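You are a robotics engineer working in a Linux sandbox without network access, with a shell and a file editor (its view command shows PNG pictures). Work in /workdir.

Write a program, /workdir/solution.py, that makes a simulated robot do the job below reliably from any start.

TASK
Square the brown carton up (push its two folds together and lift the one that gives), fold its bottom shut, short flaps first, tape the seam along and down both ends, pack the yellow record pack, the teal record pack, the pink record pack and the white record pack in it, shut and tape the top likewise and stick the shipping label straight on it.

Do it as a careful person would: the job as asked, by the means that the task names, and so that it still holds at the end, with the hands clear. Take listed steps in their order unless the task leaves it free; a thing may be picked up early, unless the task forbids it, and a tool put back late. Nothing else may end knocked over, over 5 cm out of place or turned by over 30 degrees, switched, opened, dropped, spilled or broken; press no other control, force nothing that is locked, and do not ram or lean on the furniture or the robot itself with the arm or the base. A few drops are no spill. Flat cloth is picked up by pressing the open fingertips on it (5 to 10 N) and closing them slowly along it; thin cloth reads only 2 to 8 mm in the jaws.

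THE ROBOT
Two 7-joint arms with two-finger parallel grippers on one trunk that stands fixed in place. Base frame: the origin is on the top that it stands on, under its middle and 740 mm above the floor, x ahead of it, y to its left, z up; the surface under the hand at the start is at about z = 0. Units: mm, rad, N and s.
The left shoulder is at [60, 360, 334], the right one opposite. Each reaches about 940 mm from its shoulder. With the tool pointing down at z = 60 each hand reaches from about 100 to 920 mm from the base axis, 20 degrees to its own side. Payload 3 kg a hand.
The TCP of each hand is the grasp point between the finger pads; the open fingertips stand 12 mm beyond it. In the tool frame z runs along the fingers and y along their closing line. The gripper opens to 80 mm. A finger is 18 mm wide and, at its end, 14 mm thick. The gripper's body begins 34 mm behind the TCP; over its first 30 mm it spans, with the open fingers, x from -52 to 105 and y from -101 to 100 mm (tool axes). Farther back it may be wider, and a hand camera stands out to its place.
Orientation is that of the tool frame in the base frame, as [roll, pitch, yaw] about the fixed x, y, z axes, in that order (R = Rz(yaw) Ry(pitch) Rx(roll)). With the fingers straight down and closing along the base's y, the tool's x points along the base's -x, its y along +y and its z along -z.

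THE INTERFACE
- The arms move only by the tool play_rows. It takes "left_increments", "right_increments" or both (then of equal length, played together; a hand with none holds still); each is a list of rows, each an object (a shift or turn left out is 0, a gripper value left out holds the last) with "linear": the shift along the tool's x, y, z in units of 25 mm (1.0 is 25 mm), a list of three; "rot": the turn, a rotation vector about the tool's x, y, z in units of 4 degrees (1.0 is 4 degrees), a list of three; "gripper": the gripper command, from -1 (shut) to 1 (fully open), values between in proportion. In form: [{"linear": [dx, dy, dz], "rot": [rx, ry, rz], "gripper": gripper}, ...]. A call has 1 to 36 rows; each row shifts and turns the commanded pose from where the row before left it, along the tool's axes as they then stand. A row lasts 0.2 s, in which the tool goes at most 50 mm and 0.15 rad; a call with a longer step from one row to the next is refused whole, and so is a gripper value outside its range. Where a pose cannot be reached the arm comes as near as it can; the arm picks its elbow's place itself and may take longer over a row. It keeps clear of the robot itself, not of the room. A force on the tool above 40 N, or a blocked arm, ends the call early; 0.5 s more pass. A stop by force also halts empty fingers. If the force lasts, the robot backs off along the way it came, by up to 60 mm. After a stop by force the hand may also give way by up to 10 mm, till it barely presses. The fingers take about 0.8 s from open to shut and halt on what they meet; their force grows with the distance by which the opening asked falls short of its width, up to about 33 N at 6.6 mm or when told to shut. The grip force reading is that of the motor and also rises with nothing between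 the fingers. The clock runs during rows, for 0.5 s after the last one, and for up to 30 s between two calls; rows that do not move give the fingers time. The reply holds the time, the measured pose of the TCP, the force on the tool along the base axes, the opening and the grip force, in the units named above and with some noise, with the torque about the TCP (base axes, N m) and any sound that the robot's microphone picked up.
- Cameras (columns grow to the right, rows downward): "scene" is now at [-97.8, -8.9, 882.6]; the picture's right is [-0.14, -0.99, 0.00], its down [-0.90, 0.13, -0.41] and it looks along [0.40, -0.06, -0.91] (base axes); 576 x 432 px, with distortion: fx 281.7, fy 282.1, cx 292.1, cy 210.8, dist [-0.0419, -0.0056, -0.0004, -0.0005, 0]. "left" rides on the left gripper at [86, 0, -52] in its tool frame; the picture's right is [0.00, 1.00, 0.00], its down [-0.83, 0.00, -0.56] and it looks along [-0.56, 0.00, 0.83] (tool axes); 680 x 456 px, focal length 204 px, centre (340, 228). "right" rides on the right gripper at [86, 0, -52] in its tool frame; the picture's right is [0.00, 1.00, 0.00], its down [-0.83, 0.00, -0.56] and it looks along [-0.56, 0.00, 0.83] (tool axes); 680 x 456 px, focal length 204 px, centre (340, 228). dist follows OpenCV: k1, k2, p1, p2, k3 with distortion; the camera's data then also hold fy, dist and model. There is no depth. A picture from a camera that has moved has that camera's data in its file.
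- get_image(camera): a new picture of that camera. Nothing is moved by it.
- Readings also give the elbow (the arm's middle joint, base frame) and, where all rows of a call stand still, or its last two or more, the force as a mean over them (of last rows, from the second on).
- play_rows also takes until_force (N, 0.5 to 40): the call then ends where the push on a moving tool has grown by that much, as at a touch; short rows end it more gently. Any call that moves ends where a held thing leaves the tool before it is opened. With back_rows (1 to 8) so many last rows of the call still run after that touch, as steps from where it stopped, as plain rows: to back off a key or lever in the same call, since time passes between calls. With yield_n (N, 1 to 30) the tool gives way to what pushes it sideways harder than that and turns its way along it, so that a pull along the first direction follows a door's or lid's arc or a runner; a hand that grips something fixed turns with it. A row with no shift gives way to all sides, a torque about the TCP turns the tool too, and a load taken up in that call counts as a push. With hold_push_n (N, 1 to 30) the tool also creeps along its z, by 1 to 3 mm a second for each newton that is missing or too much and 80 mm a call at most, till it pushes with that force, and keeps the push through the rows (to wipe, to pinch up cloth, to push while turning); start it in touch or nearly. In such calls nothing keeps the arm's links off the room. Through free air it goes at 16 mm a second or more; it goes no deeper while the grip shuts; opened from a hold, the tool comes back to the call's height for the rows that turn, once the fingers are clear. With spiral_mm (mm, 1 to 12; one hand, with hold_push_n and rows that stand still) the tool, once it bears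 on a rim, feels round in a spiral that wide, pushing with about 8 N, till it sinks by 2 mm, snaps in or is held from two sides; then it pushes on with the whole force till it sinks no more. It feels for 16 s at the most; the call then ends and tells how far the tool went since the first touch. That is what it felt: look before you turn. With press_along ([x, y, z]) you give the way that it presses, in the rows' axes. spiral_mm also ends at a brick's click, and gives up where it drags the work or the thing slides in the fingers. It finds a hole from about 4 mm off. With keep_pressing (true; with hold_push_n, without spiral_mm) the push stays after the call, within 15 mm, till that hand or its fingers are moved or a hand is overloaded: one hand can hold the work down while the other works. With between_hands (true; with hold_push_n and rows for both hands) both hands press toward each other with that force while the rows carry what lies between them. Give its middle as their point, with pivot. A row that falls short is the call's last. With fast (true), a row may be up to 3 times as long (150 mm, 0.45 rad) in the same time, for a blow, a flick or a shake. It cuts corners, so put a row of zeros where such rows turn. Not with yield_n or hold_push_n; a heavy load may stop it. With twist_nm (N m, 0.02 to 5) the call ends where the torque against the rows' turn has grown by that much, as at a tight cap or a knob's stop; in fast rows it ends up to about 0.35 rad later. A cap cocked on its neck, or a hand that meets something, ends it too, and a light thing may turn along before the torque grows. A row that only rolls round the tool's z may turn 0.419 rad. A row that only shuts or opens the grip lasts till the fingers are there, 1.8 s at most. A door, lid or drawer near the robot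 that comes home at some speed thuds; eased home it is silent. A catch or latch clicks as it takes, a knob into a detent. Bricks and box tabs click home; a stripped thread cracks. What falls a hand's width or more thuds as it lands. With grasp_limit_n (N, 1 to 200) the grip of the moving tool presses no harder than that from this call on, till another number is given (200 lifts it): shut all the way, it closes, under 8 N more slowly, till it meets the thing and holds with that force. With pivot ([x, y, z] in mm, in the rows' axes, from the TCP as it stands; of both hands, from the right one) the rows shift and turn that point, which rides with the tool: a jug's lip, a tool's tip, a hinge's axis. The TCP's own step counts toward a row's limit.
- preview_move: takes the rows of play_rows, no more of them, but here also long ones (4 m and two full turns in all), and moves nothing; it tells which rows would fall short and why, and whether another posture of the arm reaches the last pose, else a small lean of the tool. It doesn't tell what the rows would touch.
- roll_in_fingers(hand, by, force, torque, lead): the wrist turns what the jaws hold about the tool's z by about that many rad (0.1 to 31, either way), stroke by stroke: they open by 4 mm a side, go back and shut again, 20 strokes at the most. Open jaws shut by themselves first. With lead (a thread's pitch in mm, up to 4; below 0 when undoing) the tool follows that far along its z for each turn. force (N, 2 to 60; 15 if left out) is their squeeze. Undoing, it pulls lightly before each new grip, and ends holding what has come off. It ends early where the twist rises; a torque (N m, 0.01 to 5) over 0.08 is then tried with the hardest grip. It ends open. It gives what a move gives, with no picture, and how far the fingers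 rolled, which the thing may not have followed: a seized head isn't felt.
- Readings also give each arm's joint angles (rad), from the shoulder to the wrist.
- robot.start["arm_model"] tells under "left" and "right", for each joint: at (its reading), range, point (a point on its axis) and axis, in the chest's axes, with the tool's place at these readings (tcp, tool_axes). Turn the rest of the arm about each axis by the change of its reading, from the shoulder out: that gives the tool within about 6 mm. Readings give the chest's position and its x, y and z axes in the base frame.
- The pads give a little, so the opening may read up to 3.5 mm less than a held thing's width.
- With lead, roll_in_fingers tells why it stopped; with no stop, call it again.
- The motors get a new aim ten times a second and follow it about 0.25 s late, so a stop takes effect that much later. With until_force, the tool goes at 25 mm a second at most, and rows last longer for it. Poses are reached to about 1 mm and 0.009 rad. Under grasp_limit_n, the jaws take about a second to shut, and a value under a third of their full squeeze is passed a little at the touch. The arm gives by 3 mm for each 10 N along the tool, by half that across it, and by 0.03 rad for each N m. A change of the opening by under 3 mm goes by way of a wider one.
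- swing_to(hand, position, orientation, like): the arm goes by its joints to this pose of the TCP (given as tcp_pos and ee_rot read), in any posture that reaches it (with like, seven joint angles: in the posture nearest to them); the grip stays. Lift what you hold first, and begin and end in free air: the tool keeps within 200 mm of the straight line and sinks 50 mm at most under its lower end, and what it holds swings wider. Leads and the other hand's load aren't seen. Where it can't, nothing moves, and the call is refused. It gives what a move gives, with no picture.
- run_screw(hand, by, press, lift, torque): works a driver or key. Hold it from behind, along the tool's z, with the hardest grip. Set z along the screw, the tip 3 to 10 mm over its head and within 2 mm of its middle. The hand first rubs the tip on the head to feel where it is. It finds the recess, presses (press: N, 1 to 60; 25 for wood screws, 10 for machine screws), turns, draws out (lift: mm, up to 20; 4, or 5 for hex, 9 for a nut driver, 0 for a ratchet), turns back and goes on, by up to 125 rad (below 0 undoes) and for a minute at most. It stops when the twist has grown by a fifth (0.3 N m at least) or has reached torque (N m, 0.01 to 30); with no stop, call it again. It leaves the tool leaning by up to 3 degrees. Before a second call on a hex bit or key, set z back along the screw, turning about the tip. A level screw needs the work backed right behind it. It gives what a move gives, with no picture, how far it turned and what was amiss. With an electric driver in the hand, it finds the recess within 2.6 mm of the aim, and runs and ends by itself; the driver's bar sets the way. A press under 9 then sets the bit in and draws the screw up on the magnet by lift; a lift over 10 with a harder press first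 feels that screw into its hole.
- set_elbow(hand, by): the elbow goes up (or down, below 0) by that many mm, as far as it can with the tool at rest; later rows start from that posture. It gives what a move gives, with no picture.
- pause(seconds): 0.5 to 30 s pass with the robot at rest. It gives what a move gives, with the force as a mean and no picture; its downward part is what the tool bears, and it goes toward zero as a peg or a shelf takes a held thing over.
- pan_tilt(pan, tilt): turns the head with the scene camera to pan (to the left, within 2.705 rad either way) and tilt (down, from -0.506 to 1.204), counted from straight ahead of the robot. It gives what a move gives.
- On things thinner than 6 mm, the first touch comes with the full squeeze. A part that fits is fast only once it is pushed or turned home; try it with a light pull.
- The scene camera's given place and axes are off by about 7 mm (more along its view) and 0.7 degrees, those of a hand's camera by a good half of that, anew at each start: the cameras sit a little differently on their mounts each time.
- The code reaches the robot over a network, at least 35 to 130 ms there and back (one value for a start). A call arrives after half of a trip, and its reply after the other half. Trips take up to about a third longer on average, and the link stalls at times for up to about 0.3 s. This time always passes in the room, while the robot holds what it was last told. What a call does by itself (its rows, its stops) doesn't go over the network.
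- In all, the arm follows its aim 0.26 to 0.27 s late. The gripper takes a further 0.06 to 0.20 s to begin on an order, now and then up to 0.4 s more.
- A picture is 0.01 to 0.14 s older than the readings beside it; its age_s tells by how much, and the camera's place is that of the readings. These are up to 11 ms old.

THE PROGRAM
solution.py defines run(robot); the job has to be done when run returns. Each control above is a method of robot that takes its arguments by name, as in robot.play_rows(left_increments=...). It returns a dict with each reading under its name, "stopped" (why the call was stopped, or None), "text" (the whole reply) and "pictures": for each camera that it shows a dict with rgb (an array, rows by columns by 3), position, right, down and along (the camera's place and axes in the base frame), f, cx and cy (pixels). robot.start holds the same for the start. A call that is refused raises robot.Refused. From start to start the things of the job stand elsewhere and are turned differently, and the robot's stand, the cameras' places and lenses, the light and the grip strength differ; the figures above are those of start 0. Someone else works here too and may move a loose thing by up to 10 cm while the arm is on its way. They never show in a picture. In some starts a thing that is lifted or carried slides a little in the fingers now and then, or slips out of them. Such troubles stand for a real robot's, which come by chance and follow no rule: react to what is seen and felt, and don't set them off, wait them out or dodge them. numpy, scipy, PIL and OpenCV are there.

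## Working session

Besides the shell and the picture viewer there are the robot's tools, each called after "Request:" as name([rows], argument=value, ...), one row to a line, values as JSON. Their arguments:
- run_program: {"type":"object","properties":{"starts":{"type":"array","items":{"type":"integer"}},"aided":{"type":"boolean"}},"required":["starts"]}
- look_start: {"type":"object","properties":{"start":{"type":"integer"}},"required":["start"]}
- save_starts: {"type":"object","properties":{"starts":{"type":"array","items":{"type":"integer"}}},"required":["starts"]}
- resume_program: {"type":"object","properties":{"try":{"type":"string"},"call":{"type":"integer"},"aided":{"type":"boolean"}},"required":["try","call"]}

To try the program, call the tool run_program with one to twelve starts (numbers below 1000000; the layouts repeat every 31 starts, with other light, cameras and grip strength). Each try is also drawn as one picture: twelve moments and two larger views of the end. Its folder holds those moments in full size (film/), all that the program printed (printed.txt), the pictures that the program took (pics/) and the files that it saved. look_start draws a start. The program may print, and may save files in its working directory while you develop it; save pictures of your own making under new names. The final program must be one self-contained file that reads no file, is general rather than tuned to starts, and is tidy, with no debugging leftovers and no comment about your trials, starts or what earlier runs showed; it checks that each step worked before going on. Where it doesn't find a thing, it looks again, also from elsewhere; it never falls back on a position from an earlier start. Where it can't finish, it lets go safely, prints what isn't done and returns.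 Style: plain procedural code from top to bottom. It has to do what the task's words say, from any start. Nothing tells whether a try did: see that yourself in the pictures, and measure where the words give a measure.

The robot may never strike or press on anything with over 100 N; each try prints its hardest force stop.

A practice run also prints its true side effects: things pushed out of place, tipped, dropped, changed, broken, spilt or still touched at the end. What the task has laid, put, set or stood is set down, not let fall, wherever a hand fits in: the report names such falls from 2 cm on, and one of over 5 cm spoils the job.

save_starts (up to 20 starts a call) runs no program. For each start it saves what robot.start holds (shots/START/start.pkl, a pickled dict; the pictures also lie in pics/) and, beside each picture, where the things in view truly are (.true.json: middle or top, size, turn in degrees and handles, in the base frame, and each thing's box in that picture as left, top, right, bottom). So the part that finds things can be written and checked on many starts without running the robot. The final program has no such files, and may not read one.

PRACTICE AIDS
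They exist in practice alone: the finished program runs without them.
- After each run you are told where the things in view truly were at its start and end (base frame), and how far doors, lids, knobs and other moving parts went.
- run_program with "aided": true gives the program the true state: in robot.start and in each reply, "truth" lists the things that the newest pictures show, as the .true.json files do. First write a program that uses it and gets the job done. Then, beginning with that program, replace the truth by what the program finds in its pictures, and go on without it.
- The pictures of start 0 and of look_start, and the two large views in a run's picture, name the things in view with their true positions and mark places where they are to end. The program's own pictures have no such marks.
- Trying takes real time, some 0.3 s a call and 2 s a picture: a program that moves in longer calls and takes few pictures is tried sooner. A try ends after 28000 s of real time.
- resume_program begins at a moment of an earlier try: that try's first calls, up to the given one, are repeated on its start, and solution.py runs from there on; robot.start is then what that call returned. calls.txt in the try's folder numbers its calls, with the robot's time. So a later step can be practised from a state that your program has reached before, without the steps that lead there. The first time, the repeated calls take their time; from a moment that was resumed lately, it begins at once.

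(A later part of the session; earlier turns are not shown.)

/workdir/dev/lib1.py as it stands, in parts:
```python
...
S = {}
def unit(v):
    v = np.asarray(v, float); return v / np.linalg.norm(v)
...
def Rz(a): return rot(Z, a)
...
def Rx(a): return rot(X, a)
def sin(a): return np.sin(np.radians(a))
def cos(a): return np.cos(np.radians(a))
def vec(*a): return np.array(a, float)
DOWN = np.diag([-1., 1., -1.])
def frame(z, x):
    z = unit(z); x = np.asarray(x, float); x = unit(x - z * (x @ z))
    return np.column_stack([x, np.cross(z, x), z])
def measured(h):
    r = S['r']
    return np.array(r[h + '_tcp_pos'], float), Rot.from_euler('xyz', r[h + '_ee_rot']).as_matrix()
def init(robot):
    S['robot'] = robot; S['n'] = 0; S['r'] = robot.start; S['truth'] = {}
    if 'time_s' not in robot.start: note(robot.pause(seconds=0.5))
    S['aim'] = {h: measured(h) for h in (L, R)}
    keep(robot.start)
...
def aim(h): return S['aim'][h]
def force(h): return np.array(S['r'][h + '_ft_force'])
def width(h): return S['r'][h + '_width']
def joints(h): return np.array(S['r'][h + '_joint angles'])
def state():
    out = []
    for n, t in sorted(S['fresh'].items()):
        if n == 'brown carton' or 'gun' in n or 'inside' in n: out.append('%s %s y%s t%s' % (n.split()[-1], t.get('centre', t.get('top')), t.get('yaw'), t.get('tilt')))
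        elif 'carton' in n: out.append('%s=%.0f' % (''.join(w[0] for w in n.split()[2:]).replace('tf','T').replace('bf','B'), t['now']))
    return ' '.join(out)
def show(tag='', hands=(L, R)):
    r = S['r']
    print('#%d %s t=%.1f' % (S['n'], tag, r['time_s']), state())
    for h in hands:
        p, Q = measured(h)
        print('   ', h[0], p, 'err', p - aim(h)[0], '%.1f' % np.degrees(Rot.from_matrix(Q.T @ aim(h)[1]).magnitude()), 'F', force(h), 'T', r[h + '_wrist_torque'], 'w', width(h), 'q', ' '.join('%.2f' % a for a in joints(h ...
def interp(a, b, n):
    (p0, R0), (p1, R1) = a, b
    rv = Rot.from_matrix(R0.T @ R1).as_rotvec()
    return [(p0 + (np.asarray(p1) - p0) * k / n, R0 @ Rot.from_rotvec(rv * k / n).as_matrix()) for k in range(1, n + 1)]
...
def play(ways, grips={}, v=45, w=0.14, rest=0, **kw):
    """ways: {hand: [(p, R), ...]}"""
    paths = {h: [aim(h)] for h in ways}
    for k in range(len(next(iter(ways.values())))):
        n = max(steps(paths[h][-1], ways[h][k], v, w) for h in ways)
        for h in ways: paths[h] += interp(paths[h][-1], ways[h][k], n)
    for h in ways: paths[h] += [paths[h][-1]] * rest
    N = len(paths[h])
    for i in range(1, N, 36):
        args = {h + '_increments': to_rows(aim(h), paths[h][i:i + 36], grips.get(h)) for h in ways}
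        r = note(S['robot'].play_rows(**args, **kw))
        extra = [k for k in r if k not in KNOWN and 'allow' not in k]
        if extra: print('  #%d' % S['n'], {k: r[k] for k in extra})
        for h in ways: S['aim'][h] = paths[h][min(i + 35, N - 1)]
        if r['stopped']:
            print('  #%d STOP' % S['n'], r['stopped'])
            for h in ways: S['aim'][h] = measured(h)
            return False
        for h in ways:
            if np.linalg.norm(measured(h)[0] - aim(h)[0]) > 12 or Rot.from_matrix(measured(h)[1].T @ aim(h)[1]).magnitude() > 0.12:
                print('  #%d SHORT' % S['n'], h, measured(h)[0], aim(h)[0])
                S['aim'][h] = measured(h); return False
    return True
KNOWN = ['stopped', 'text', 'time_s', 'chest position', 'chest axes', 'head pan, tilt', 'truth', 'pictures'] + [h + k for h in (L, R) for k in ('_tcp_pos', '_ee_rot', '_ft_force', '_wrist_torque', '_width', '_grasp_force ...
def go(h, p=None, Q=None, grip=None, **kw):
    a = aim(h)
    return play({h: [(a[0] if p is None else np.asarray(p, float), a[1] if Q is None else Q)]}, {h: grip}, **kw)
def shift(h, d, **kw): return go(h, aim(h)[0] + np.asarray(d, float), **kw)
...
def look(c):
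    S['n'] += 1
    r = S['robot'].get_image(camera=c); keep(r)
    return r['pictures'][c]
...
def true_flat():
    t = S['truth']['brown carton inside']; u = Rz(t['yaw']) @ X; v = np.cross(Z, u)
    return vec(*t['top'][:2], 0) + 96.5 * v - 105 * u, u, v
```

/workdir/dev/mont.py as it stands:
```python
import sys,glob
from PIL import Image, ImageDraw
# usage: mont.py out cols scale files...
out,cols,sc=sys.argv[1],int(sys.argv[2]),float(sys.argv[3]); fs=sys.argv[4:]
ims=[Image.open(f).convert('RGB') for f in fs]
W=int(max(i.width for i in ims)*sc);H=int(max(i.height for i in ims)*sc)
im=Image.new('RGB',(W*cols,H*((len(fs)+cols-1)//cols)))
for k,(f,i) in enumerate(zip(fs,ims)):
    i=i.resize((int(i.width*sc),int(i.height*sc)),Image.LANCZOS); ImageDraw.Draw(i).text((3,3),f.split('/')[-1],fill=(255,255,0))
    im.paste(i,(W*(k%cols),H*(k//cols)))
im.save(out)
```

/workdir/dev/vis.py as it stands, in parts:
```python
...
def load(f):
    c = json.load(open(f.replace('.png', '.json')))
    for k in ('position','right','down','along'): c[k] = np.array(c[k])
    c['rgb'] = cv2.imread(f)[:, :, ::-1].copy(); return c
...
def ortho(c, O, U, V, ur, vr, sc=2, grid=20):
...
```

View /tmp/z.png

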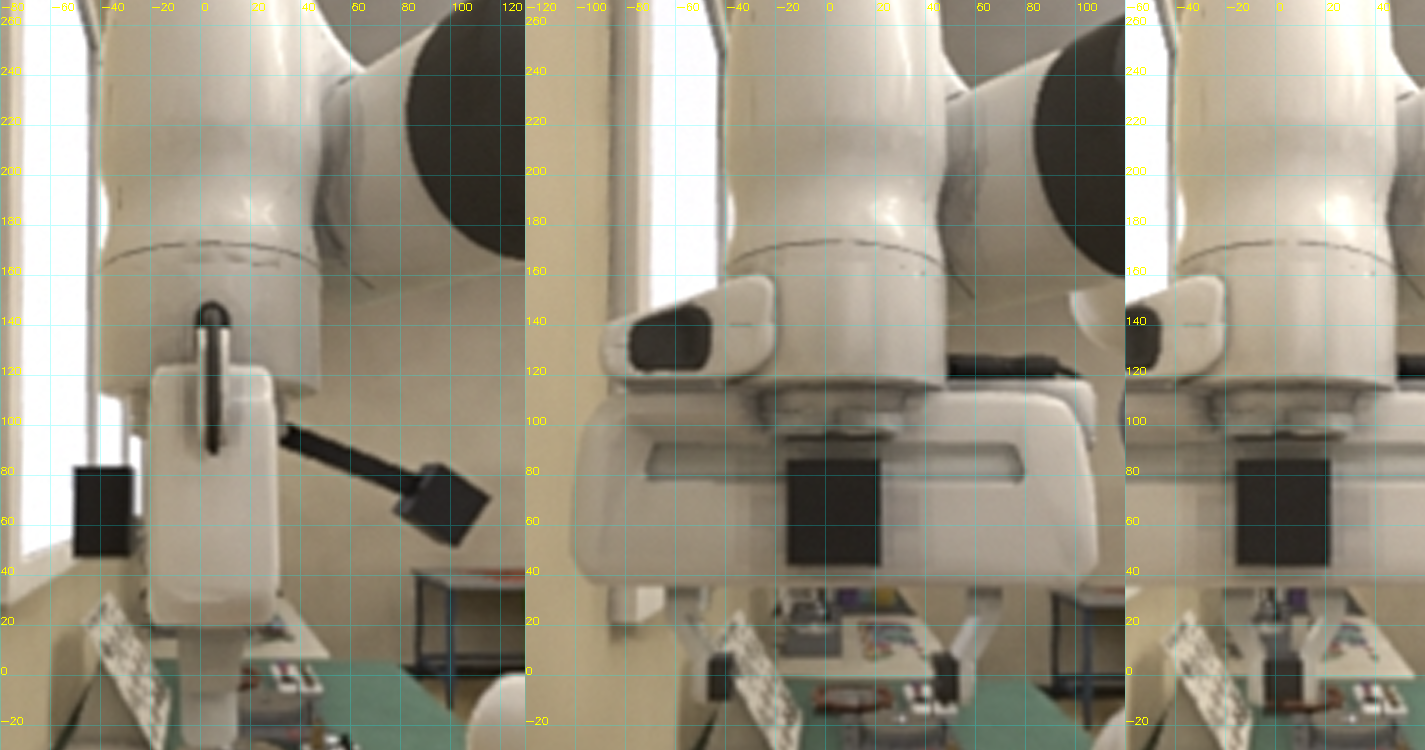

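```bash
cd /workdir/dev
cat > model.py <<'EOF'
import numpy as np, cv2, json
from lib1 import *
LO = np.array([-2.862,-1.728,-2.862,0.105,-2.862,-0.576,-3.648]); HI = np.array([2.862,1.728,2.862,3.037,2.862,3.124,2.077])
SH = {L: vec(60,360,334), R: vec(60,-360,334)}; SG = {L: -1, R: 1}
def rz(a):
    a=np.asarray(a,float);c,s=np.cos(a),np.sin(a);o=np.zeros_like(a);return np.stack([c,-s,o,s,c,o,o,o,o+1],-1).reshape(a.shape+(3,3))
def ry(a):
    a=np.asarray(a,float);c,s=np.cos(a),np.sin(a);o=np.zeros_like(a);return np.stack([c,o,s,o,o+1,o,-s,o,c],-1).reshape(a.shape+(3,3))
def fk(h,q):
    g=SG[h]; R1=rz(g*q[0]); R2=R1@ry(q[1]); R3=R2@rz(g*q[2]); R4=R3@ry(q[3]); R5=R4@rz(g*q[4]); R6=R5@ry(q[5]); R7=R6@rz(g*q[6])
    E=SH[h]+R3@vec(82.5,0,316); W=E+R4@vec(-82.5,0,384); p=W+R6@vec(-88,0,207)
    return p,R7,dict(R1=R1,R2=R2,R3=R3,R4=R4,R5=R5,R6=R6,E=E,W=W)
def wrap(a): return (a+np.pi)%(2*np.pi)-np.pi
def ik(h,p,Q,n=115,margin=0.):
    g=SG[h]; q7=np.linspace(LO[6],HI[6],n); R6=Q@rz(-g*q7); W=p-R6@vec(-88,0,207)
    d=np.einsum('nji,nj->ni',R6,SH[h]-W); D2=(d**2).sum(1); l1=np.hypot(82.5,316); l2=np.hypot(82.5,384)
    out=[]
    with np.errstate(invalid='ignore'):
        q4=np.arccos((D2-l1*l1-l2*l2)/(2*l1*l2))+np.arctan2(82.5,316)+np.arctan2(82.5,384)
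        d4=vec(82.5,0,-384)-ry(-q4)@vec(82.5,0,316)
        for s in (1,-1):
            q6=wrap(-np.arctan2(d[:,0],d[:,2])+s*np.arccos(d4[:,2]/np.hypot(d[:,0],d[:,2]))-1.3)+1.3
            e=np.einsum('nij,nj->ni',ry(q6),d); q5=wrap(np.arctan2(0,d4[:,0])-np.arctan2(e[:,1],e[:,0]))
            R3=R6@ry(-q6)@rz(-q5)@ry(-q4)
            for t in (1,-1):
                q2=t*np.arccos(np.clip(R3[:,2,2],-1,1)); q1=np.arctan2(t*R3[:,1,2],t*R3[:,0,2]); q3=np.arctan2(t*R3[:,2,1],-t*R3[:,2,0])
                out.append(np.stack([g*q1,q2,g*q3,q4,g*q5,q6,q7],1))
    q=np.vstack(out); return q[((q>=LO+margin)&(q<=HI-margin)).all(1)]
def seg(a,b,r,n): return [(*(np.array(a,float)+(np.array(b,float)-np.array(a,float))*t),r) for t in np.linspace(0,1,n)]
def hand_spheres(w):
    s=[]
    for g in (1,-1):
        s+=seg((0,g*(w/2+7),3),(0,g*(w/2+16),-30),9,4)
    s+=seg((0,-82,-54),(0,82,-54),21,9)+seg((0,-80,-90),(0,80,-90),22,9)+[(0,0,-85,32),(-36,0,-65,21),(93,0,-66,20),(60,0,-87,8)]
    s+=seg((0,0,-135),(0,0,-255),46,5)
    return np.array(s)
def put(s,p,Q): s=np.array(s,float); return np.column_stack([p+s[:,:3]@Q.T,s[:,3]])
def arm_spheres(h,q,w=80):
    p,Q,f=fk(h,q); g=SG[h]
    return np.vstack([put(hand_spheres(w),p,Q), put([(-45,45,-138,24)],p,Q),
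        put(seg((0,-5,0),(0,75,0),50,3)+seg((0,85,-50),(0,60,-160),32,4)+seg((0,0,-200),(0,0,-310),56,3),f['W'],f['R5']),
        put(seg((0,-55,0),(0,55,0),58,3),f['E'],f['R3']), put(seg((0,0,90),(0,0,250),58,4),SH[h],f['R3']),
        put(seg((0,-65,0),(0,65,0),60,3)+seg((0,0,-100),(0,0,-300),62,5),SH[h],f['R1'])])
NH=len(hand_spheres(0))+1
def box(c,size,Q=np.eye(3),name='',col=(120,160,200)): return dict(c=np.array(c,float),h=np.array(size,float)/2,Q=Q,name=name,col=col)
def dist(s,b):
    d=np.abs((s[:,:3]-b['c'])@b['Q'])-b['h']; return np.linalg.norm(np.maximum(d,0),axis=1)+np.minimum(d.max(1),0)-s[:,3]
def clear(s,boxes): return min((dist(s,b).min(),b['name']) for b in boxes)
def ss(a,b): return (np.linalg.norm(a[:,None,:3]-b[None,:,:3],axis=2)-a[:,None,3]-b[None,:,3]).min()
def selfc(s): return ss(s[:NH+7],s[-12:])
def truth(s):
    th={}
    for c in ['scene','left','right']:
        for t in json.load(open(f'/workdir/shots/{s%31}/pics/000_{c}.true.json'))['things']: th[t['name']]=t
    return th
def world(s):
    th=truth(s); B=[box((300,-150,-20),(700,1200,40),name='table',col=(200,220,230)),box((680,-150,300),(100,1200,600),name='wall',col=None)]
    for n,t in th.items():
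        if 'pack' in n: B.append(box(t['centre'],t['size'],Rz(t['yaw']),n.split()[0],(160,160,60)))
    t=th['shipping label']; Q=Rz(t['yaw']); c=np.array(t['centre']); B+=[box(c,(76,114,1),Q,'label',(255,255,255)),box(c+Q@vec(0,26,-37.5),(120,118,75),Q,'feeder',(70,70,70))]
    t=th['leaflet']; Q=Rz(t['yaw']); B.append(box(t['centre'],(420,6,320),Q@Rx(-35),'leaflet',(235,235,235)))
    t=th['brown carton inside']; u=Rz(t['yaw'])@X; v=np.cross(Z,u)
    return B,(vec(*t['top'][:2],0)+96.5*v-105*u,u,v)
def draw(spheres,boxes,az=0,el=90,c=(250,-150,200),sc=.5,size=(560,460)):
    al=Rz(az)@vec(cos(el),0,-sin(el)); rt=Rz(az)@-Y; dn=np.cross(al,rt); M=np.array([rt,dn,al]); W,H=size
    im=np.full((H,W,3),255.); zb=np.full((H,W),1e9); gx,gy=np.meshgrid((np.arange(W)-W/2)/sc,(np.arange(H)-H/2)/sc)
    for b in boxes:
        if b['col'] is None: continue
        o=(np.array(c)-b['c']+gx[...,None]*rt+gy[...,None]*dn)@b['Q']; d=al@b['Q']; d=np.where(abs(d)<1e-9,1e-9,d)
        t1=(-np.sign(d)*b['h']-o)/d; t2=(np.sign(d)*b['h']-o)/d; t=t1.max(-1); m=(t<t2.min(-1))&(t<zb)
        sh=.55+.45*abs(unit(vec(-.3,.5,.9))@b['Q']); zb[m]=t[m]; im[m]=sh[t1.argmax(-1)[m]][:,None]*np.array(b['col'])
    for k,S_ in enumerate(spheres):
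        for s in S_:
            x,y,z=M@(s[:3]-c); r=s[3]; sl=np.s_[max(0,int((y-r)*sc+H/2)):max(0,int((y+r)*sc+H/2)+2),max(0,int((x-r)*sc+W/2)):max(0,int((x+r)*sc+W/2)+2)]
            e=r*r-(gx[sl]-x)**2-(gy[sl]-y)**2; hh=np.sqrt(np.maximum(e,0)); m=(e>0)&(z-hh<zb[sl]); zb[sl][m]=(z-hh)[m]
            im[sl][m]=(.4+.6*hh[m]/r)[:,None]*np.array([(255,190,170),(170,190,255),(60,60,230)][k%3])
    return im.astype(np.uint8)
EOF
python3 - <<'EOF'
import sys; sys.path.insert(0,'/workdir/dev')
from model import *
np.set_printoptions(precision=2)
print(fk(L,[-0.81,-0.79,2.05,2.51,1.33,0.71,1.79])[0], fk(R,[0.599, -0.421, -0.744, 3.033, -1.199, 1.307, -0.218])[0])
print(selfc(arm_spheres(R,[0.599, -0.421, -0.744, 3.033, -1.199, 1.307, -0.218])),selfc(arm_spheres(R,[-0.81,-0.16,0.70,3.03,0.78,0.36,-2.54])))
for x in (180,210,240,270,300,330):
  for nm,Q in [('down',frame(-Z,-Y)),('over30',frame(-Z-.58*Y,-Y)),('over30c',frame(-Z-.58*Y,Y)),('out30',frame(-Z+.58*Y,-Y)),('out45',frame(-Z+Y,-Y)),('far20',frame(-Z-.36*X,-Y)),('far35',frame(-Z-.7*X,-Y))]:
    qs=ik(R,vec(x,-390,13),Q,margin=.02)
    if len(qs)==0: print(x,nm,None); continue
    c=[selfc(arm_spheres(R,q)) for q in qs]; i=np.argmax(c); print(x,nm,len(qs),round(c[i]),qs[i],np.abs(fk(R,qs[i])[0]-vec(x,-390,13)).max().round(2))
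EOF
```

```text
[276.93   2.52  42.06] [ 259.68 -499.5   151.44]
19.88750081090187 69.64151078529457
180 down 14 -32 [-0.67  0.3   0.16  2.98 -2.81  0.14  0.72] 0.0
180 over30 77 -41 [ 1.51  0.68 -0.25  2.99  2.14  0.01 -2.44] 0.0
180 over30c 76 -41 [-1.78 -0.7   2.8   2.86  2.66 -0.08 -0.03] 0.0
180 out30 71 -10 [-1.29  0.64  0.18  2.75 -2.67 -0.26 -0.03] 0.0
180 out45 39 -3 [-1.31  0.83  0.16  2.58 -2.77 -0.5   0.02] 0.0
180 far20 54 -14 [-0.69  0.61  0.78  2.9   1.93 -0.42 -3.4 ] 0.0
180 far35 34 8 [-1.77 -0.64  2.19  3.    1.1   0.82 -2.39] 0.0
210 down 36 -7 [-0.55  0.32  0.1   2.9  -2.74  0.08  0.72] 0.0
210 over30 110 -12 [ 1.33  0.68 -0.3   2.9   2.19 -0.08 -2.69] 0.0
210 over30c 106 -12 [-1.86 -0.71  2.72  2.79  2.7  -0.12 -0.23] 0.0
210 out30 65 9 [ 1.66 -0.74 -2.42  2.69  2.74 -0.28  1.17] 0.0
210 out45 55 15 [-1.23  0.83  0.17  2.55 -2.68 -0.52  0.02] 0.0
210 far20 42 13 [ 0.17  0.56 -0.41  2.66 -2.71 -0.33  0.92] 0.0
210 far35 68 36 [ 1.9   1.57 -1.08  2.87  1.53  1.77 -2.59] 0.0
240 down 60 21 [-0.6   0.33  0.12  2.87 -2.48  0.06  0.42] 0.0
240 over30 132 17 [-1.95 -0.71  2.68  2.73  2.66 -0.16 -3.45] 0.0
240 over30c 138 17 [-1.44 -0.76  2.57  3.    1.67  0.18  1.02] 0.0
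240 out30 76 33 [ 1.52 -0.9  -2.1   2.73  2.15 -0.41  1.93] 0.0
240 out45 83 38 [ 1.56 -1.01 -2.42  2.47  2.83 -0.52  0.97] 0.0
240 far20 60 42 [ 0.37  0.63 -0.62  2.61 -2.45 -0.44  0.67] 0.0
240 far35 70 65 [ 1.46  0.9  -1.07  2.82  1.13  1.09 -2.44] 0.0
270 down 80 50 [-1.94 -0.46  2.34  2.95  1.96  0.35 -3.1 ] 0.0
270 over30 132 47 [-2.04 -0.7   2.69  2.66  2.58 -0.21 -3.45] 0.0
270 over30c 138 47 [-2.08 -0.67  2.8   2.72  2.27 -0.22  0.07] 0.0
270 out30 101 59 [ 1.76 -0.8  -2.34  2.56  2.73 -0.34  1.32] 0.0
270 out45 84 63 [-1.82  0.66  0.87  2.96 -0.07  0.39 -2.39] 0.0
270 far20 88 71 [ 1.02  0.39 -0.8   2.94  0.92  0.44 -2.29] 0.0
270 far35 71 95 [ 0.31  0.3  -0.34  2.84  0.12  0.64 -1.74] 0.0
300 down 132 79 [-0.11  0.4   0.11  2.63  2.77 -0.12  1.93] 0.0
300 over30 143 77 [ 1.    0.71 -0.44  2.58  2.55 -0.26 -3.5 ] 0.0
300 over30c 152 77 [ 0.99  0.7  -0.41  2.59  2.49 -0.26 -0.28] 0.0
300 out30 139 87 [ 1.83 -0.83 -2.34  2.47  2.78 -0.38  1.32] 0.0
300 out45 73 90 [ 1.6  -0.55 -2.28  2.88  0.46  0.44 -2.69] 0.0
300 far20 77 101 [-1.99 -0.51  2.23  2.85  0.99  0.57 -2.34] 0.0
300 far35 70 124 [-0.35  0.32  0.21  2.75 -0.22  0.7  -1.49] 0.0
330 down 151 108 [-0.03  0.43 -0.26  2.59 -2.45 -0.17  0.62] 0.0
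330 over30 162 107 [-1.88 -0.94  2.07  2.56 -2.19 -0.37  0.97] 0.0
330 over30c 151 107 [ 0.88  0.7  -0.38  2.51  2.46 -0.32 -0.33] 0.0
330 out30 130 115 [-0.63  0.66 -0.03  2.48 -2.2  -0.54 -0.03] 0.0
330 out45 75 118 [-1.01  0.41  0.54  2.77  0.9   0.62 -2.94] 0.0
330 far20 68 130 [-0.1   0.26 -0.01  2.84 -0.09  0.38 -1.59] 0.0
330 far35 68 154 [ 1.38  1.13 -1.14  2.56  1.11  1.32 -2.44] 0.0
```

```bash
cd /workdir/dev && python3 - <<'EOF'
s=open('lib1.py').read()
s=s.replace("S = {}\n","""S = {}
def log(*a):
    with open('log.txt', 'a') as f: print(*a, file=f)
""",1)
s=s.replace("    print(","    log(").replace(": print('  ",": log('  ").replace("KNOWN = ['stopped',","KNOWN = ['stops so far', 'stopped',").replace("and 'allow' not in k]","and 'allow' not in k and not k.startswith('stopped')]")
open('lib1.py','w').write(s)
EOF
cat > e3.py <<'EOF'
def run(robot):
    init(robot)
    A, u, v = true_flat()
    QL = frame(-Z - 0.12 * u, u); QR = frame(-Z, u)
    off = 55 * v
    play({L: [(A - 18 * u + off + 300 * Z, QL)], R: [(A + 410 * u + off + 50 * v + 300 * Z, QR)]}, {L: 60, R: 60}); show()
    play({L: [(A - 18 * u + off + 30 * Z, QL)], R: [(A + 410 * u + off + 30 * Z, QR)]}, v=25); show()
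    shift(L, -30 * Z, until_force=4); show()
    shift(R, -30 * Z, until_force=4); show()
    play({L: [(aim(L)[0] + 1.5 * Z, QL)], R: [(aim(R)[0] + 1.5 * Z, QR)]}); show()
    play({L: [(aim(L)[0] + 16 * u, QL)], R: [(aim(R)[0] - 16 * u, QR)]}, until_force=5, v=1.5); show()
    look(L); look(R)
    for k in range(8):
        play({L: [(aim(L)[0] + .8 * u + 3 * Z, QL)], R: [(aim(R)[0] - .8 * u + 3 * Z, QR)]}, rest=3); show()
    look(L); look(R); look('scene')
EOF
cat lib1.py e3.py > ../solution.py
cat > last.sh <<'EOF'
#!/bin/bash
ls -d /workdir/runs/* | sort -V | tail -${1:-1}
EOF
chmod +x last.sh
```

```text
(no output)
```

Request:
run_program(starts=[9], aided=true)

```text
start 9: the program ran to its end; ended at 23 s after 19 calls; force stops 0; side effects: none; picture: runs/007_start9/film.png
truly, at the start (base frame, mm): yellow record pack middle [113.0, 161.0, 92.0], turned -91.0 degrees; brown carton inside top [136.0, -76.0, 94.0], turned -90.0 degrees; teal record pack middle [204.0, 188.0, 92.0], turned -109.0 degrees; pink record pack middle [300.0, 185.0, 92.0], turned -96.0 degrees; white record pack middle [426.0, 147.0, 92.0], turned -63.0 degrees; shipping label middle [391.0, -501.0, 75.0], turned -75.0 degrees; leaflet middle [540.0, -175.0, 133.0], turned -88.0 degrees; brown carton back top flap middle [383.0, -255.0, 12.0], turned to 0.0 degrees (shut 90.0, open 0.0); brown carton left top flap middle [378.0, -60.0, 9.0], turned to 0.0 degrees (shut 90.0, open 0.0); brown carton front top flap middle [382.0, -75.0, 2.0], turned to 0.0 degrees (shut 90.0, open 0.0); brown carton back wall middle [234.0, -256.0, 12.0], turned to 178.0 degrees (shut 90.0, open 0.0); label feeder middle [416.0, -494.0, 38.0], turned -75.0 degrees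; brown carton left wall middle [233.0, -61.0, 9.0], turned to 2.0 degrees (shut 90.0, open 0.0)
truly, at the end (base frame, mm): yellow record pack middle [113.0, 161.0, 92.0], turned -91.0 degrees; brown carton inside top [136.0, -76.0, 94.0], turned -90.0 degrees; teal record pack middle [204.0, 188.0, 92.0], turned -109.0 degrees; pink record pack middle [300.0, 185.0, 92.0], turned -96.0 degrees; white record pack middle [426.0, 147.0, 92.0], turned -63.0 degrees; shipping label middle [391.0, -501.0, 75.0], turned -75.0 degrees; brown carton left wall middle [233.0, -61.0, 9.0], turned to 2.0 degrees (shut 90.0, open 0.0); brown carton left top flap middle [378.0, -60.0, 9.0], turned to 0.0 degrees (shut 90.0, open 0.0); brown carton front top flap middle [382.0, -75.0, 2.0], turned to 0.0 degrees (shut 90.0, open 0.0); brown carton right top flap middle [379.0, -270.0, 5.0], turned to -0.0 degrees (shut 90.0, open 0.0); brown carton back top flap middle [383.0, -255.0, 12.0], turned to 0.0 degrees (shut 90.0, open 0.0); label feeder middle [416.0, -494.0, 38.0], turned -75.0 degrees; brown carton back wall middle [234.0, -256.0, 12.0], turned to 178.0 degrees (shut 90.0, open 0.0); brown carton right wall middle [234.0, -271.0, 5.0], turned to 2.0 degrees (shut 90.0, open 0.0); brown carton left bottom flap middle [88.0, -61.0, 9.0], turned to 0.0 degrees (shut 90.0, open 0.0); brown carton front bottom flap middle [84.0, -76.0, 2.0], turned to 0.0 degrees (shut 90.0, open 0.0)
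truly, parts that move: brown carton back top flap turns from 90 (shut) to 0 (open) degrees: 0 at the start, 0 to 0 on the way, 0 at the end; brown carton left top flap turns from 90 (shut) to 0 (open) degrees: 0 at the start, 0 to 0 on the way, 0 at the end; brown carton front top flap turns from 90 (shut) to 0 (open) degrees: 0 at the start, 0 to 0 on the way, 0 at the end; brown carton back wall turns from 90 (shut) to 0 (open) degrees: 178 at the start, 178 to 178 on the way, 178 at the end; brown carton left wall turns from 90 (shut) to 0 (open) degrees: 2 at the start, 2 to 2 on the way, 2 at the end; brown carton left bottom flap turns from 90 (shut) to 0 (open) degrees: 0 at the start, 0 to 0 on the way, 0 at the end; brown carton front bottom flap turns from 90 (shut) to 0 (open) degrees: 0 at the start, 0 to 0 on the way, 0 at the end; brown carton right top flap turns from 90 (shut) to 0 (open) degrees: -0 at the start, -0 to -0 on the way, -0 at the end
```

```bash
cd $(/workdir/dev/last.sh); pwd; cat log.txt; python3 ../../dev/mont.py /tmp/m.png 3 0.8 $(ls pics/*.png | tail -n 3)
```

```text
/workdir/runs/007_start9
#1  t=3.0 bT=0 bw=178 fB=0 fT=0 inside [136.0, -76.0, 94.0] y-90.0 tNone lB=0 lT=0 lw=2 gun [142.0, -557.0, 29.0] y-1.0 t0
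    l [287.8  46.9 298.7] err [ 0.3 -0.1 -1.3] 0.6 F [-0.4 -0.3 -0.5] T [0.0, -0.02, -0.03] w 60.0 q -0.10 -0.72 0.98 2.52 0.53 1.22 2.08
    r [ 338.  -379.9  299. ] err [ 0.5  1.1 -1. ] 0.4 F [ 0.3  0.2 -0.1] T [0.0, -0.01, 0.01] w 59.9 q 0.80 -1.21 -0.79 2.84 -0.74 1.43 -0.99
  #2 {'right hand out of reach, approached as far as the arm can': "row 5 (row 5: the arm would meet the robot's body; short by 19.0 mm and 0.0 rad)"}
  #2 SHORT left [287.3  45.9 176. ] [287.5  47.   30. ]
#2  t=4.7 bT=0 bw=178 fB=0 fT=0 inside [136.0, -76.0, 94.0] y-90.0 tNone lB=0 lT=0 lw=2 gun [142.0, -557.0, 29.0] y-1.0 t0
    l [287.3  45.9 176. ] err [0. 0. 0.] 0.0 F [-0.7  0.8 -0.8] T [-0.01, -0.02, 0.03] w 60.0 q -0.39 -0.79 1.44 2.62 0.88 1.01 1.90
    r [ 318.1 -380.6  195.6] err [ 30.6   0.4 165.6] 0.2 F [-0.2  0.1 -0.7] T [-0.01, 0.01, 0.0] w 59.9 q 0.76 -1.22 -1.10 3.03 -1.07 1.27 -0.91
#3  t=6.5 bT=0 bw=178 fB=0 fT=0 inside [136.0, -76.0, 94.0] y-90.0 tNone lB=0 lT=0 lw=2 gun [142.0, -557.0, 29.0] y-1.0 t0
    l [288.2  46.8 146.4] err [0.9 0.9 0.4] 0.1 F [0.  0.5 0.2] T [-0.01, -0.04, -0.01] w 60.0 q -0.46 -0.76 1.55 2.63 0.93 0.93 1.88
    r [ 318.1 -380.6  195.5] err [ 30.6   0.4 165.5] 0.1 F [ 0.3  0.5 -0.1] T [0.0, 0.03, -0.01] w 59.9 q 0.76 -1.22 -1.10 3.03 -1.07 1.27 -0.91
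  #4 {'right hand out of reach, approached as far as the arm can': "row 1 (row 1: the arm would meet the robot's body; short by 29.0 mm and 0.0 rad)"}
  #4 SHORT right [ 318.1 -380.6  195.5] [ 287.5 -381.     0. ]
#4  t=7.3 bT=0 bw=178 fB=0 fT=0 inside [136.0, -76.0, 94.0] y-90.0 tNone lB=0 lT=0 lw=2 gun [142.0, -557.0, 29.0] y-1.0 t0
    l [288.2  46.8 146.5] err [0.9 0.9 0.5] 0.1 F [-0.5  0.2 -0.2] T [-0.01, -0.02, 0.03] w 60.0 q -0.46 -0.76 1.55 2.63 0.93 0.93 1.88
    r [ 318.1 -380.6  195.5] err [0. 0. 0.] 0.0 F [0.6 1.2 0.9] T [0.01, 0.0, 0.03] w 59.9 q 0.76 -1.22 -1.10 3.03 -1.07 1.27 -0.91
#5  t=8.1 bT=0 bw=178 fB=0 fT=0 inside [136.0, -76.0, 94.0] y-90.0 tNone lB=0 lT=0 lw=2 gun [142.0, -557.0, 29.0] y-1.0 t0
    l [288.2  46.8 148.1] err [0.9 0.9 0.6] 0.4 F [0.9 0.  0.9] T [-0.03, 0.0, -0.01] w 60.0 q -0.46 -0.76 1.54 2.63 0.93 0.93 1.87
    r [ 318.4 -380.6  196.7] err [ 0.3  0.  -0.3] 0.1 F [ 0.  -0.3  0.3] T [-0.01, -0.02, 0.01] w 59.9 q 0.76 -1.22 -1.09 3.03 -1.06 1.27 -0.91
#6  t=10.9 bT=0 bw=178 fB=0 fT=0 inside [136.0, -76.0, 94.0] y-90.0 tNone lB=0 lT=0 lw=2 gun [142.0, -557.0, 29.0] y-1.0 t0
    l [287.2  31.1 148.5] err [-0.1  1.2  1. ] 0.3 F [-0.3  0.3 -0.1] T [-0.02, 0.01, -0.01] w 60.0 q -0.48 -0.76 1.57 2.59 0.92 0.94 1.90
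    r [ 318.2 -365.5  196.2] err [ 0.1 -0.9 -0.8] 0.1 F [ 0.1 -0.7  0.1] T [0.0, 0.01, 0.0] w 59.9 q 0.82 -1.23 -1.10 3.04 -1.07 1.28 -0.85
  #9 {'left_mean force': [0.0, -0.1, 0.11], 'right_mean force': [-0.16, -0.12, -0.12]}
#9  t=12.4 bT=0 bw=178 fB=0 fT=0 inside [136.0, -76.0, 94.0] y-90.0 tNone lB=0 lT=0 lw=2 rT=-0 rw=2
    l [287.   30.5 151.5] err [-0.3  1.4  1. ] 0.3 F [-0.4 -0.1  0.6] T [0.05, 0.02, 0.01] w 60.0 q -0.47 -0.76 1.56 2.59 0.92 0.95 1.91
    r [ 318.3 -364.6  198.9] err [ 0.2 -0.8 -1.1] 0.1 F [0.9 0.  0.4] T [0.0, 0.01, 0.0] w 59.9 q 0.82 -1.23 -1.09 3.03 -1.06 1.28 -0.85
  #10 {'left_mean force': [-0.21, 0.2, -0.02], 'right_mean force': [-0.07, -0.15, 0.25]}
#10  t=13.9 bT=0 bw=178 fB=0 fT=0 inside [136.0, -76.0, 94.0] y-90.0 tNone lB=0 lT=0 lw=2 rT=-0 rw=2
    l [287.7  29.4 154.7] err [0.4 1.1 1.2] 0.3 F [-0.5 -0.5  0. ] T [-0.02, 0.01, 0.0] w 60.0 q -0.47 -0.76 1.55 2.58 0.91 0.96 1.91
    r [ 318.3 -364.7  202.2] err [ 0.2 -1.7 -0.8] 0.1 F [-0.2 -0.2  0.2] T [0.01, 0.0, 0.0] w 59.9 q 0.82 -1.24 -1.07 3.03 -1.04 1.29 -0.85
  #11 {'left_mean force': [-0.41, 0.16, 0.17], 'right_mean force': [-0.15, -0.06, 0.17]}
#11  t=15.3 bT=0 bw=178 fB=0 fT=0 inside [136.0, -76.0, 94.0] y-90.0 tNone lB=0 lT=0 lw=2 rT=-0 rw=2
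    l [287.6  29.1 157.8] err [0.3 1.6 1.3] 0.3 F [ 0.  -0.8  0.5] T [-0.01, -0.02, 0.03] w 60.0 q -0.46 -0.76 1.54 2.58 0.90 0.96 1.91
    r [ 317.4 -363.4  205.1] err [-0.7 -1.2 -0.9] 0.1 F [-0.3  0.7  0.1] T [0.0, 0.01, 0.01] w 59.9 q 0.82 -1.24 -1.06 3.03 -1.03 1.30 -0.85
  #12 {'left_mean force': [-0.15, -0.38, -0.23], 'right_mean force': [0.02, 0.24, 0.07]}
#12  t=16.8 bT=0 bw=178 fB=0 fT=0 inside [136.0, -76.0, 94.0] y-90.0 tNone lB=0 lT=0 lw=2 rT=-0 rw=2
    l [288.5  28.7 160.8] err [1.2 2.  1.3] 0.3 F [ 0.2  0.9 -0.8] T [0.01, 0.01, 0.02] w 60.0 q -0.46 -0.77 1.53 2.58 0.90 0.97 1.91
    r [ 317.7 -363.4  208.2] err [-0.4 -2.  -0.8] 0.1 F [ 0.2  0.  -0.3] T [0.0, 0.0, 0.0] w 59.9 q 0.82 -1.25 -1.05 3.03 -1.02 1.31 -0.85
  #13 {'left_mean force': [-0.28, 0.1, 0.22], 'right_mean force': [0.09, 0.23, 0.03]}
#13  t=18.1 bT=0 bw=178 fB=0 fT=0 inside [136.0, -76.0, 94.0] y-90.0 tNone lB=0 lT=0 lw=2 rT=-0 rw=2
    l [288.3  27.7 164. ] err [1.  1.8 1.5] 0.3 F [ 0.1 -0.1 -0.8] T [-0.01, 0.03, 0.0] w 60.0 q -0.45 -0.77 1.52 2.57 0.89 0.98 1.92
    r [ 318.7 -363.8  210.1] err [ 0.6 -3.2 -1.9] 0.1 F [-0.1  0.4  0.1] T [-0.01, -0.03, -0.03] w 59.9 q 0.82 -1.25 -1.04 3.02 -1.02 1.31 -0.85
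  #14 {'left_mean force': [-0.45, 0.05, -0.06], 'right_mean force': [-0.35, -0.18, 0.05]}
#14  t=19.6 bT=0 bw=178 fB=0 fT=0 inside [136.0, -76.0, 94.0] y-90.0 tNone lB=0 lT=0 lw=2 rT=-0 rw=2
    l [288.9  26.3 166.8] err [1.6 1.2 1.3] 0.3 F [-0.8  0.6 -0.5] T [-0.02, 0.01, 0.02] w 60.0 q -0.45 -0.77 1.51 2.57 0.88 0.99 1.92
    r [ 319.1 -362.2  213.3] err [ 1.  -2.4 -1.7] 0.1 F [ 0.6 -0.5  0.9] T [-0.02, 0.0, -0.03] w 59.9 q 0.83 -1.25 -1.03 3.02 -1.00 1.32 -0.85
  #15 {'left_mean force': [0.07, -0.17, 0.08], 'right_mean force': [-0.14, 0.05, 0.05]}
#15  t=21.0 bT=0 bw=178 fB=0 fT=0 inside [136.0, -76.0, 94.0] y-90.0 tNone lB=0 lT=0 lw=2 rT=-0 rw=2
    l [289.   25.6 169.6] err [1.7 1.3 1.1] 0.3 F [ 0.7  0.  -0.3] T [0.0, -0.01, 0.03] w 60.0 q -0.44 -0.77 1.50 2.57 0.88 0.99 1.93
    r [ 318.  -360.9  217.1] err [-0.1 -1.9 -0.9] 0.1 F [-0.3 -0.4  0.3] T [-0.01, -0.01, -0.02] w 59.9 q 0.83 -1.26 -1.02 3.02 -0.99 1.33 -0.85
  #16 {'left_mean force': [-0.06, 0.06, 0.02], 'right_mean force': [0.08, 0.17, 0.26]}
#16  t=22.4 bT=0 bw=178 fB=0 fT=0 inside [136.0, -76.0, 94.0] y-90.0 tNone lB=0 lT=0 lw=2 rT=-0 rw=2
    l [287.7  24.6 173. ] err [0.4 1.1 1.5] 0.3 F [-0.5 -0.4  0.5] T [-0.03, -0.02, 0.02] w 60.0 q -0.43 -0.77 1.49 2.57 0.87 1.00 1.93
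    r [ 319.1 -360.2  221. ] err [ 1. -2.  0.] 0.1 F [-0.3  0.4  0.5] T [-0.01, 0.01, 0.03] w 59.9 q 0.83 -1.26 -1.00 3.01 -0.98 1.33 -0.85
```

View /tmp/m.png

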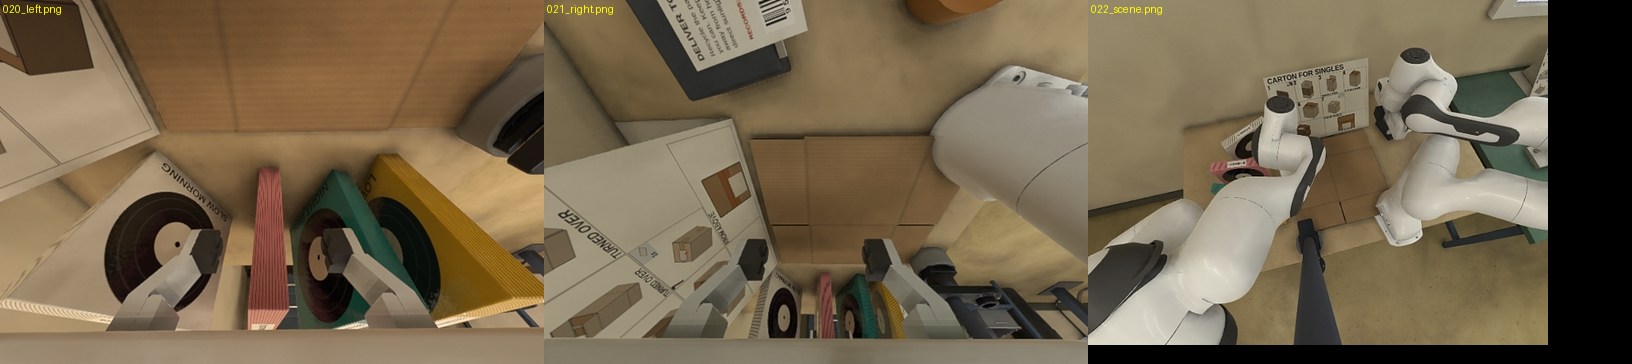

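```bash
cd /workdir/dev && python3 -c "
from vis import *
from model import *
ims=[ortho(load(f'../shots/{s}/pics/000_scene.png'),[0,0,0],[0,-1,0],[1,0,0],(-600,850),(-150,700),.5,100) for s in (0,7,13,23)]
cv2.imwrite('/tmp/z.png',np.vstack([np.hstack(ims[:2]),np.hstack(ims[2:])]))
for s in range(26):
    th=truth(s); P=[th[n+' record pack'] for n in ('white','pink','teal','yellow')]
    o=[]
    for a,b in zip(P,P[1:]):
        Q=Rz(a['yaw']); B=box(b['centre'],b['size'],Rz(b['yaw']))
        o.append([int(dist(np.array([[*(a['centre']+Q@vec(t+e,-16,0)),0] for e in (-9,9)]),B).min()) for t in (-30,0,30)])
    if np.array(o)[:,1].min()<36: print(s,o)
"
```

```text
0 [[36, 42, 49], [36, 30, 23], [59, 62, 65]]
2 [[79, 70, 61], [39, 34, 28], [94, 81, 69]]
6 [[59, 55, 51], [49, 55, 62], [28, 34, 41]]
10 [[52, 58, 63], [120, 119, 118], [22, 26, 31]]
17 [[86, 74, 61], [33, 30, 26], [70, 76, 81]]
22 [[53, 64, 75], [29, 33, 36], [120, 107, 95]]
```

View /tmp/z.png

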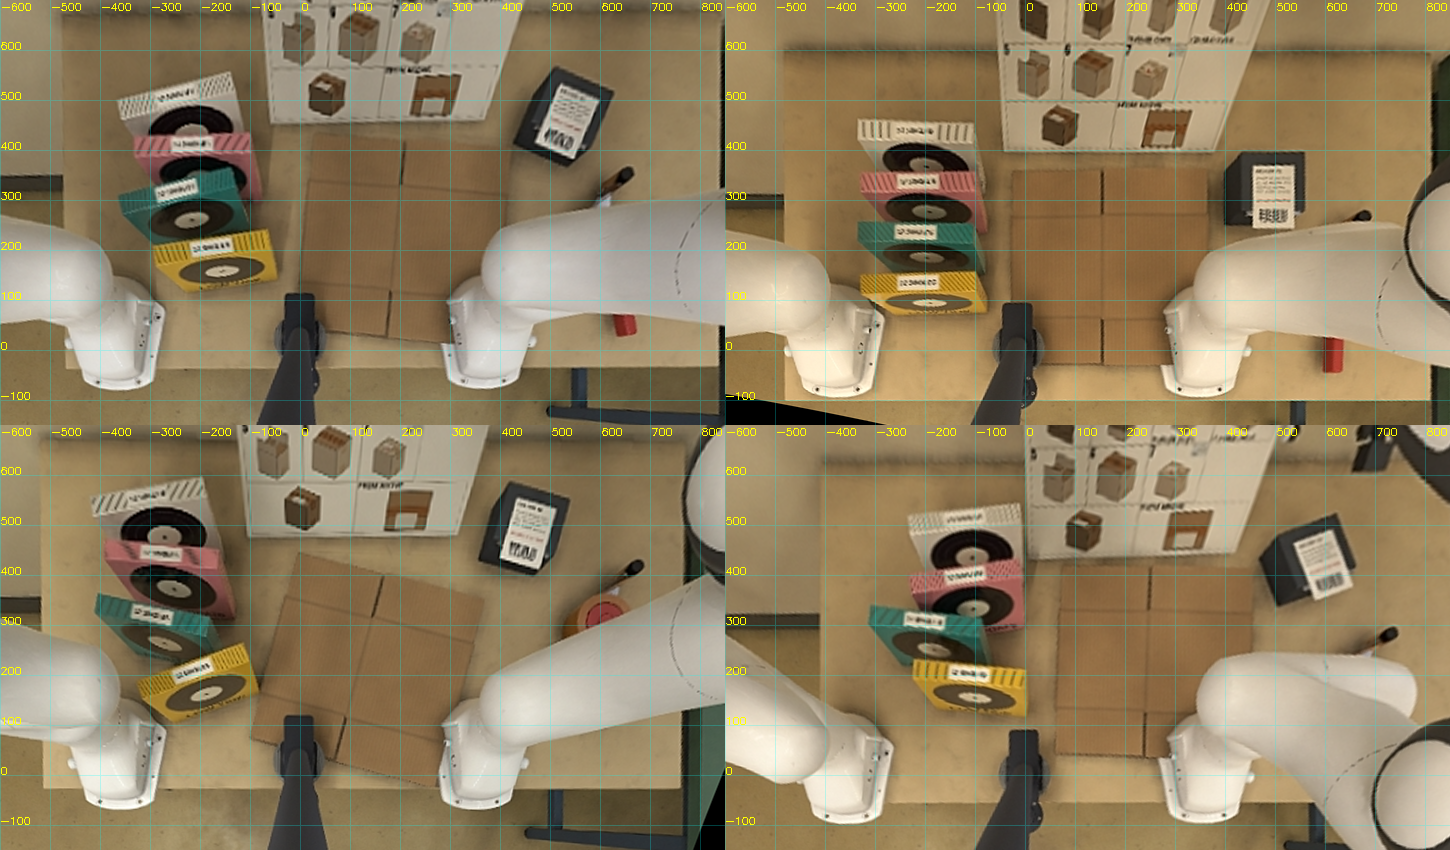

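```bash
cd /workdir/dev
python3 - <<'EOF'
s=open('lib1.py').read()
a=s.index("def state():"); b=s.index("def interp(")
s=s[:a]+'''def state():
    out = []
    for n, t in sorted(S['fresh'].items()):
        if n == 'brown carton' or ('gun' in n and S.get('gun')): out.append('%s %s y%d t%d' % (n.split()[-1], np.array(t['centre'], int), t['yaw'], t['tilt']))
        elif 'carton' in n and 'now' in t: out.append('%s=%.0f' % (''.join(w[0] for w in n.split()[2:]).replace('tf','T').replace('bf','B'), t['now'] + 0.))
    return ' '.join(out)
def show(tag='', hands=(L, R), q=False):
    r = S['r']
    log('#%d %s t=%.0f' % (S['n'], tag, r['time_s']), state())
    out = []
    for h in hands:
        p, Q = measured(h)
        out.append(' %s %s e%s F%s w%.0f' % (h[0], p.round().astype(int), p - aim(h)[0], force(h), width(h)) + (' q ' + ' '.join('%.2f' % a for a in joints(h)) if q else ''))
    if out: log('   ', ' '.join(' '.join(out).split()).replace('[ ', '['))
'''+s[b:]
s=s.replace("def force(h): return np.array(S['r'][h + '_ft_force'])","def force(h): return np.array(S['r'].get(h + '_mean force', S['r'][h + '_ft_force']))")
s=s.replace("'_elbow')]","'_elbow', '_mean force')]")
a=s.index("        for h in ways:\n            if np.linalg.norm(measured"); b=s.index("    return True\nKNOWN")
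s=s[:a]+'''        if any('out of reach' in k for k in r):
            for h in ways: S['aim'][h] = measured(h)
            show('SHORT', q=True)
            raise RuntimeError('short')
        if 'hold_push_n' in kw or 'yield_n' in kw:
            for h in ways: S['aim'][h] = (measured(h)[0], aim(h)[1])
'''+s[b:]
s=s.replace("r['stopped'])\n            for h in ways: S['aim'][h] = measured(h)","r['stopped'][:90])\n            for h in ways: S['aim'][h] = measured(h)")
open('lib1.py','w').write(s)
EOF
cat > e4.py <<'EOF'
def run(robot):
    init(robot)
    A, u, v = true_flat()
    packs = {n: S['truth'][n + ' record pack'] for n in ('white', 'pink', 'teal', 'yellow')}
    for k, (n, t) in enumerate(packs.items()):
        def hand(yaw): 
            a = -Rz(yaw) @ X
            return frame(-Z * cos(25) + a * sin(25), a)
        p = vec(*t['centre'][:2], 172); Q = hand(t['yaw'])
        go(L, p + 60 * Z, Q, grip=48); go(L, p, v=20); go(L, grip=0); show('grip ' + n, (L,), True)
        via = vec(max(p[0] + 70, 310), 205, 182); slot = vec(500, 385 - 62 * k, 182)
        way = [(p + 10 * Z, Q)] + ([(via, hand(-90)), (via, hand(-180))] if k else [(vec(480, 280, 182), hand(-90))]) + [(slot, hand(-180))]
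        play({L: way}, v=30)
        shift(L, -20 * Z, until_force=4); show('set', (L,), True)
        go(L, grip=48); shift(L, 60 * Z)
    go(L, [380, 250, 400], Rz(-90) @ DOWN)
    c = A + 195 * u
    p = c + 70 * v - 70 * u
    Q = frame(-Z, -v)
    go(R, p + 300 * Z + 40 * X, Q); go(R, p + 45 * Z); shift(R, -30 * Z, until_force=6); show('press', (R,), True)
    go(R, [230 + 70, 70, aim(R)[0][2]], DOWN, v=15, w=.02, hold_push_n=8); show('dragged', (R,), True)
    shift(R, 100 * Z); go(R, [380, -230, 250], Rz(90) @ DOWN)
    look('scene'); show(q=True); log(true_flat())
EOF
cat lib1.py e4.py > ../solution.py
```

```text
(no output)
```

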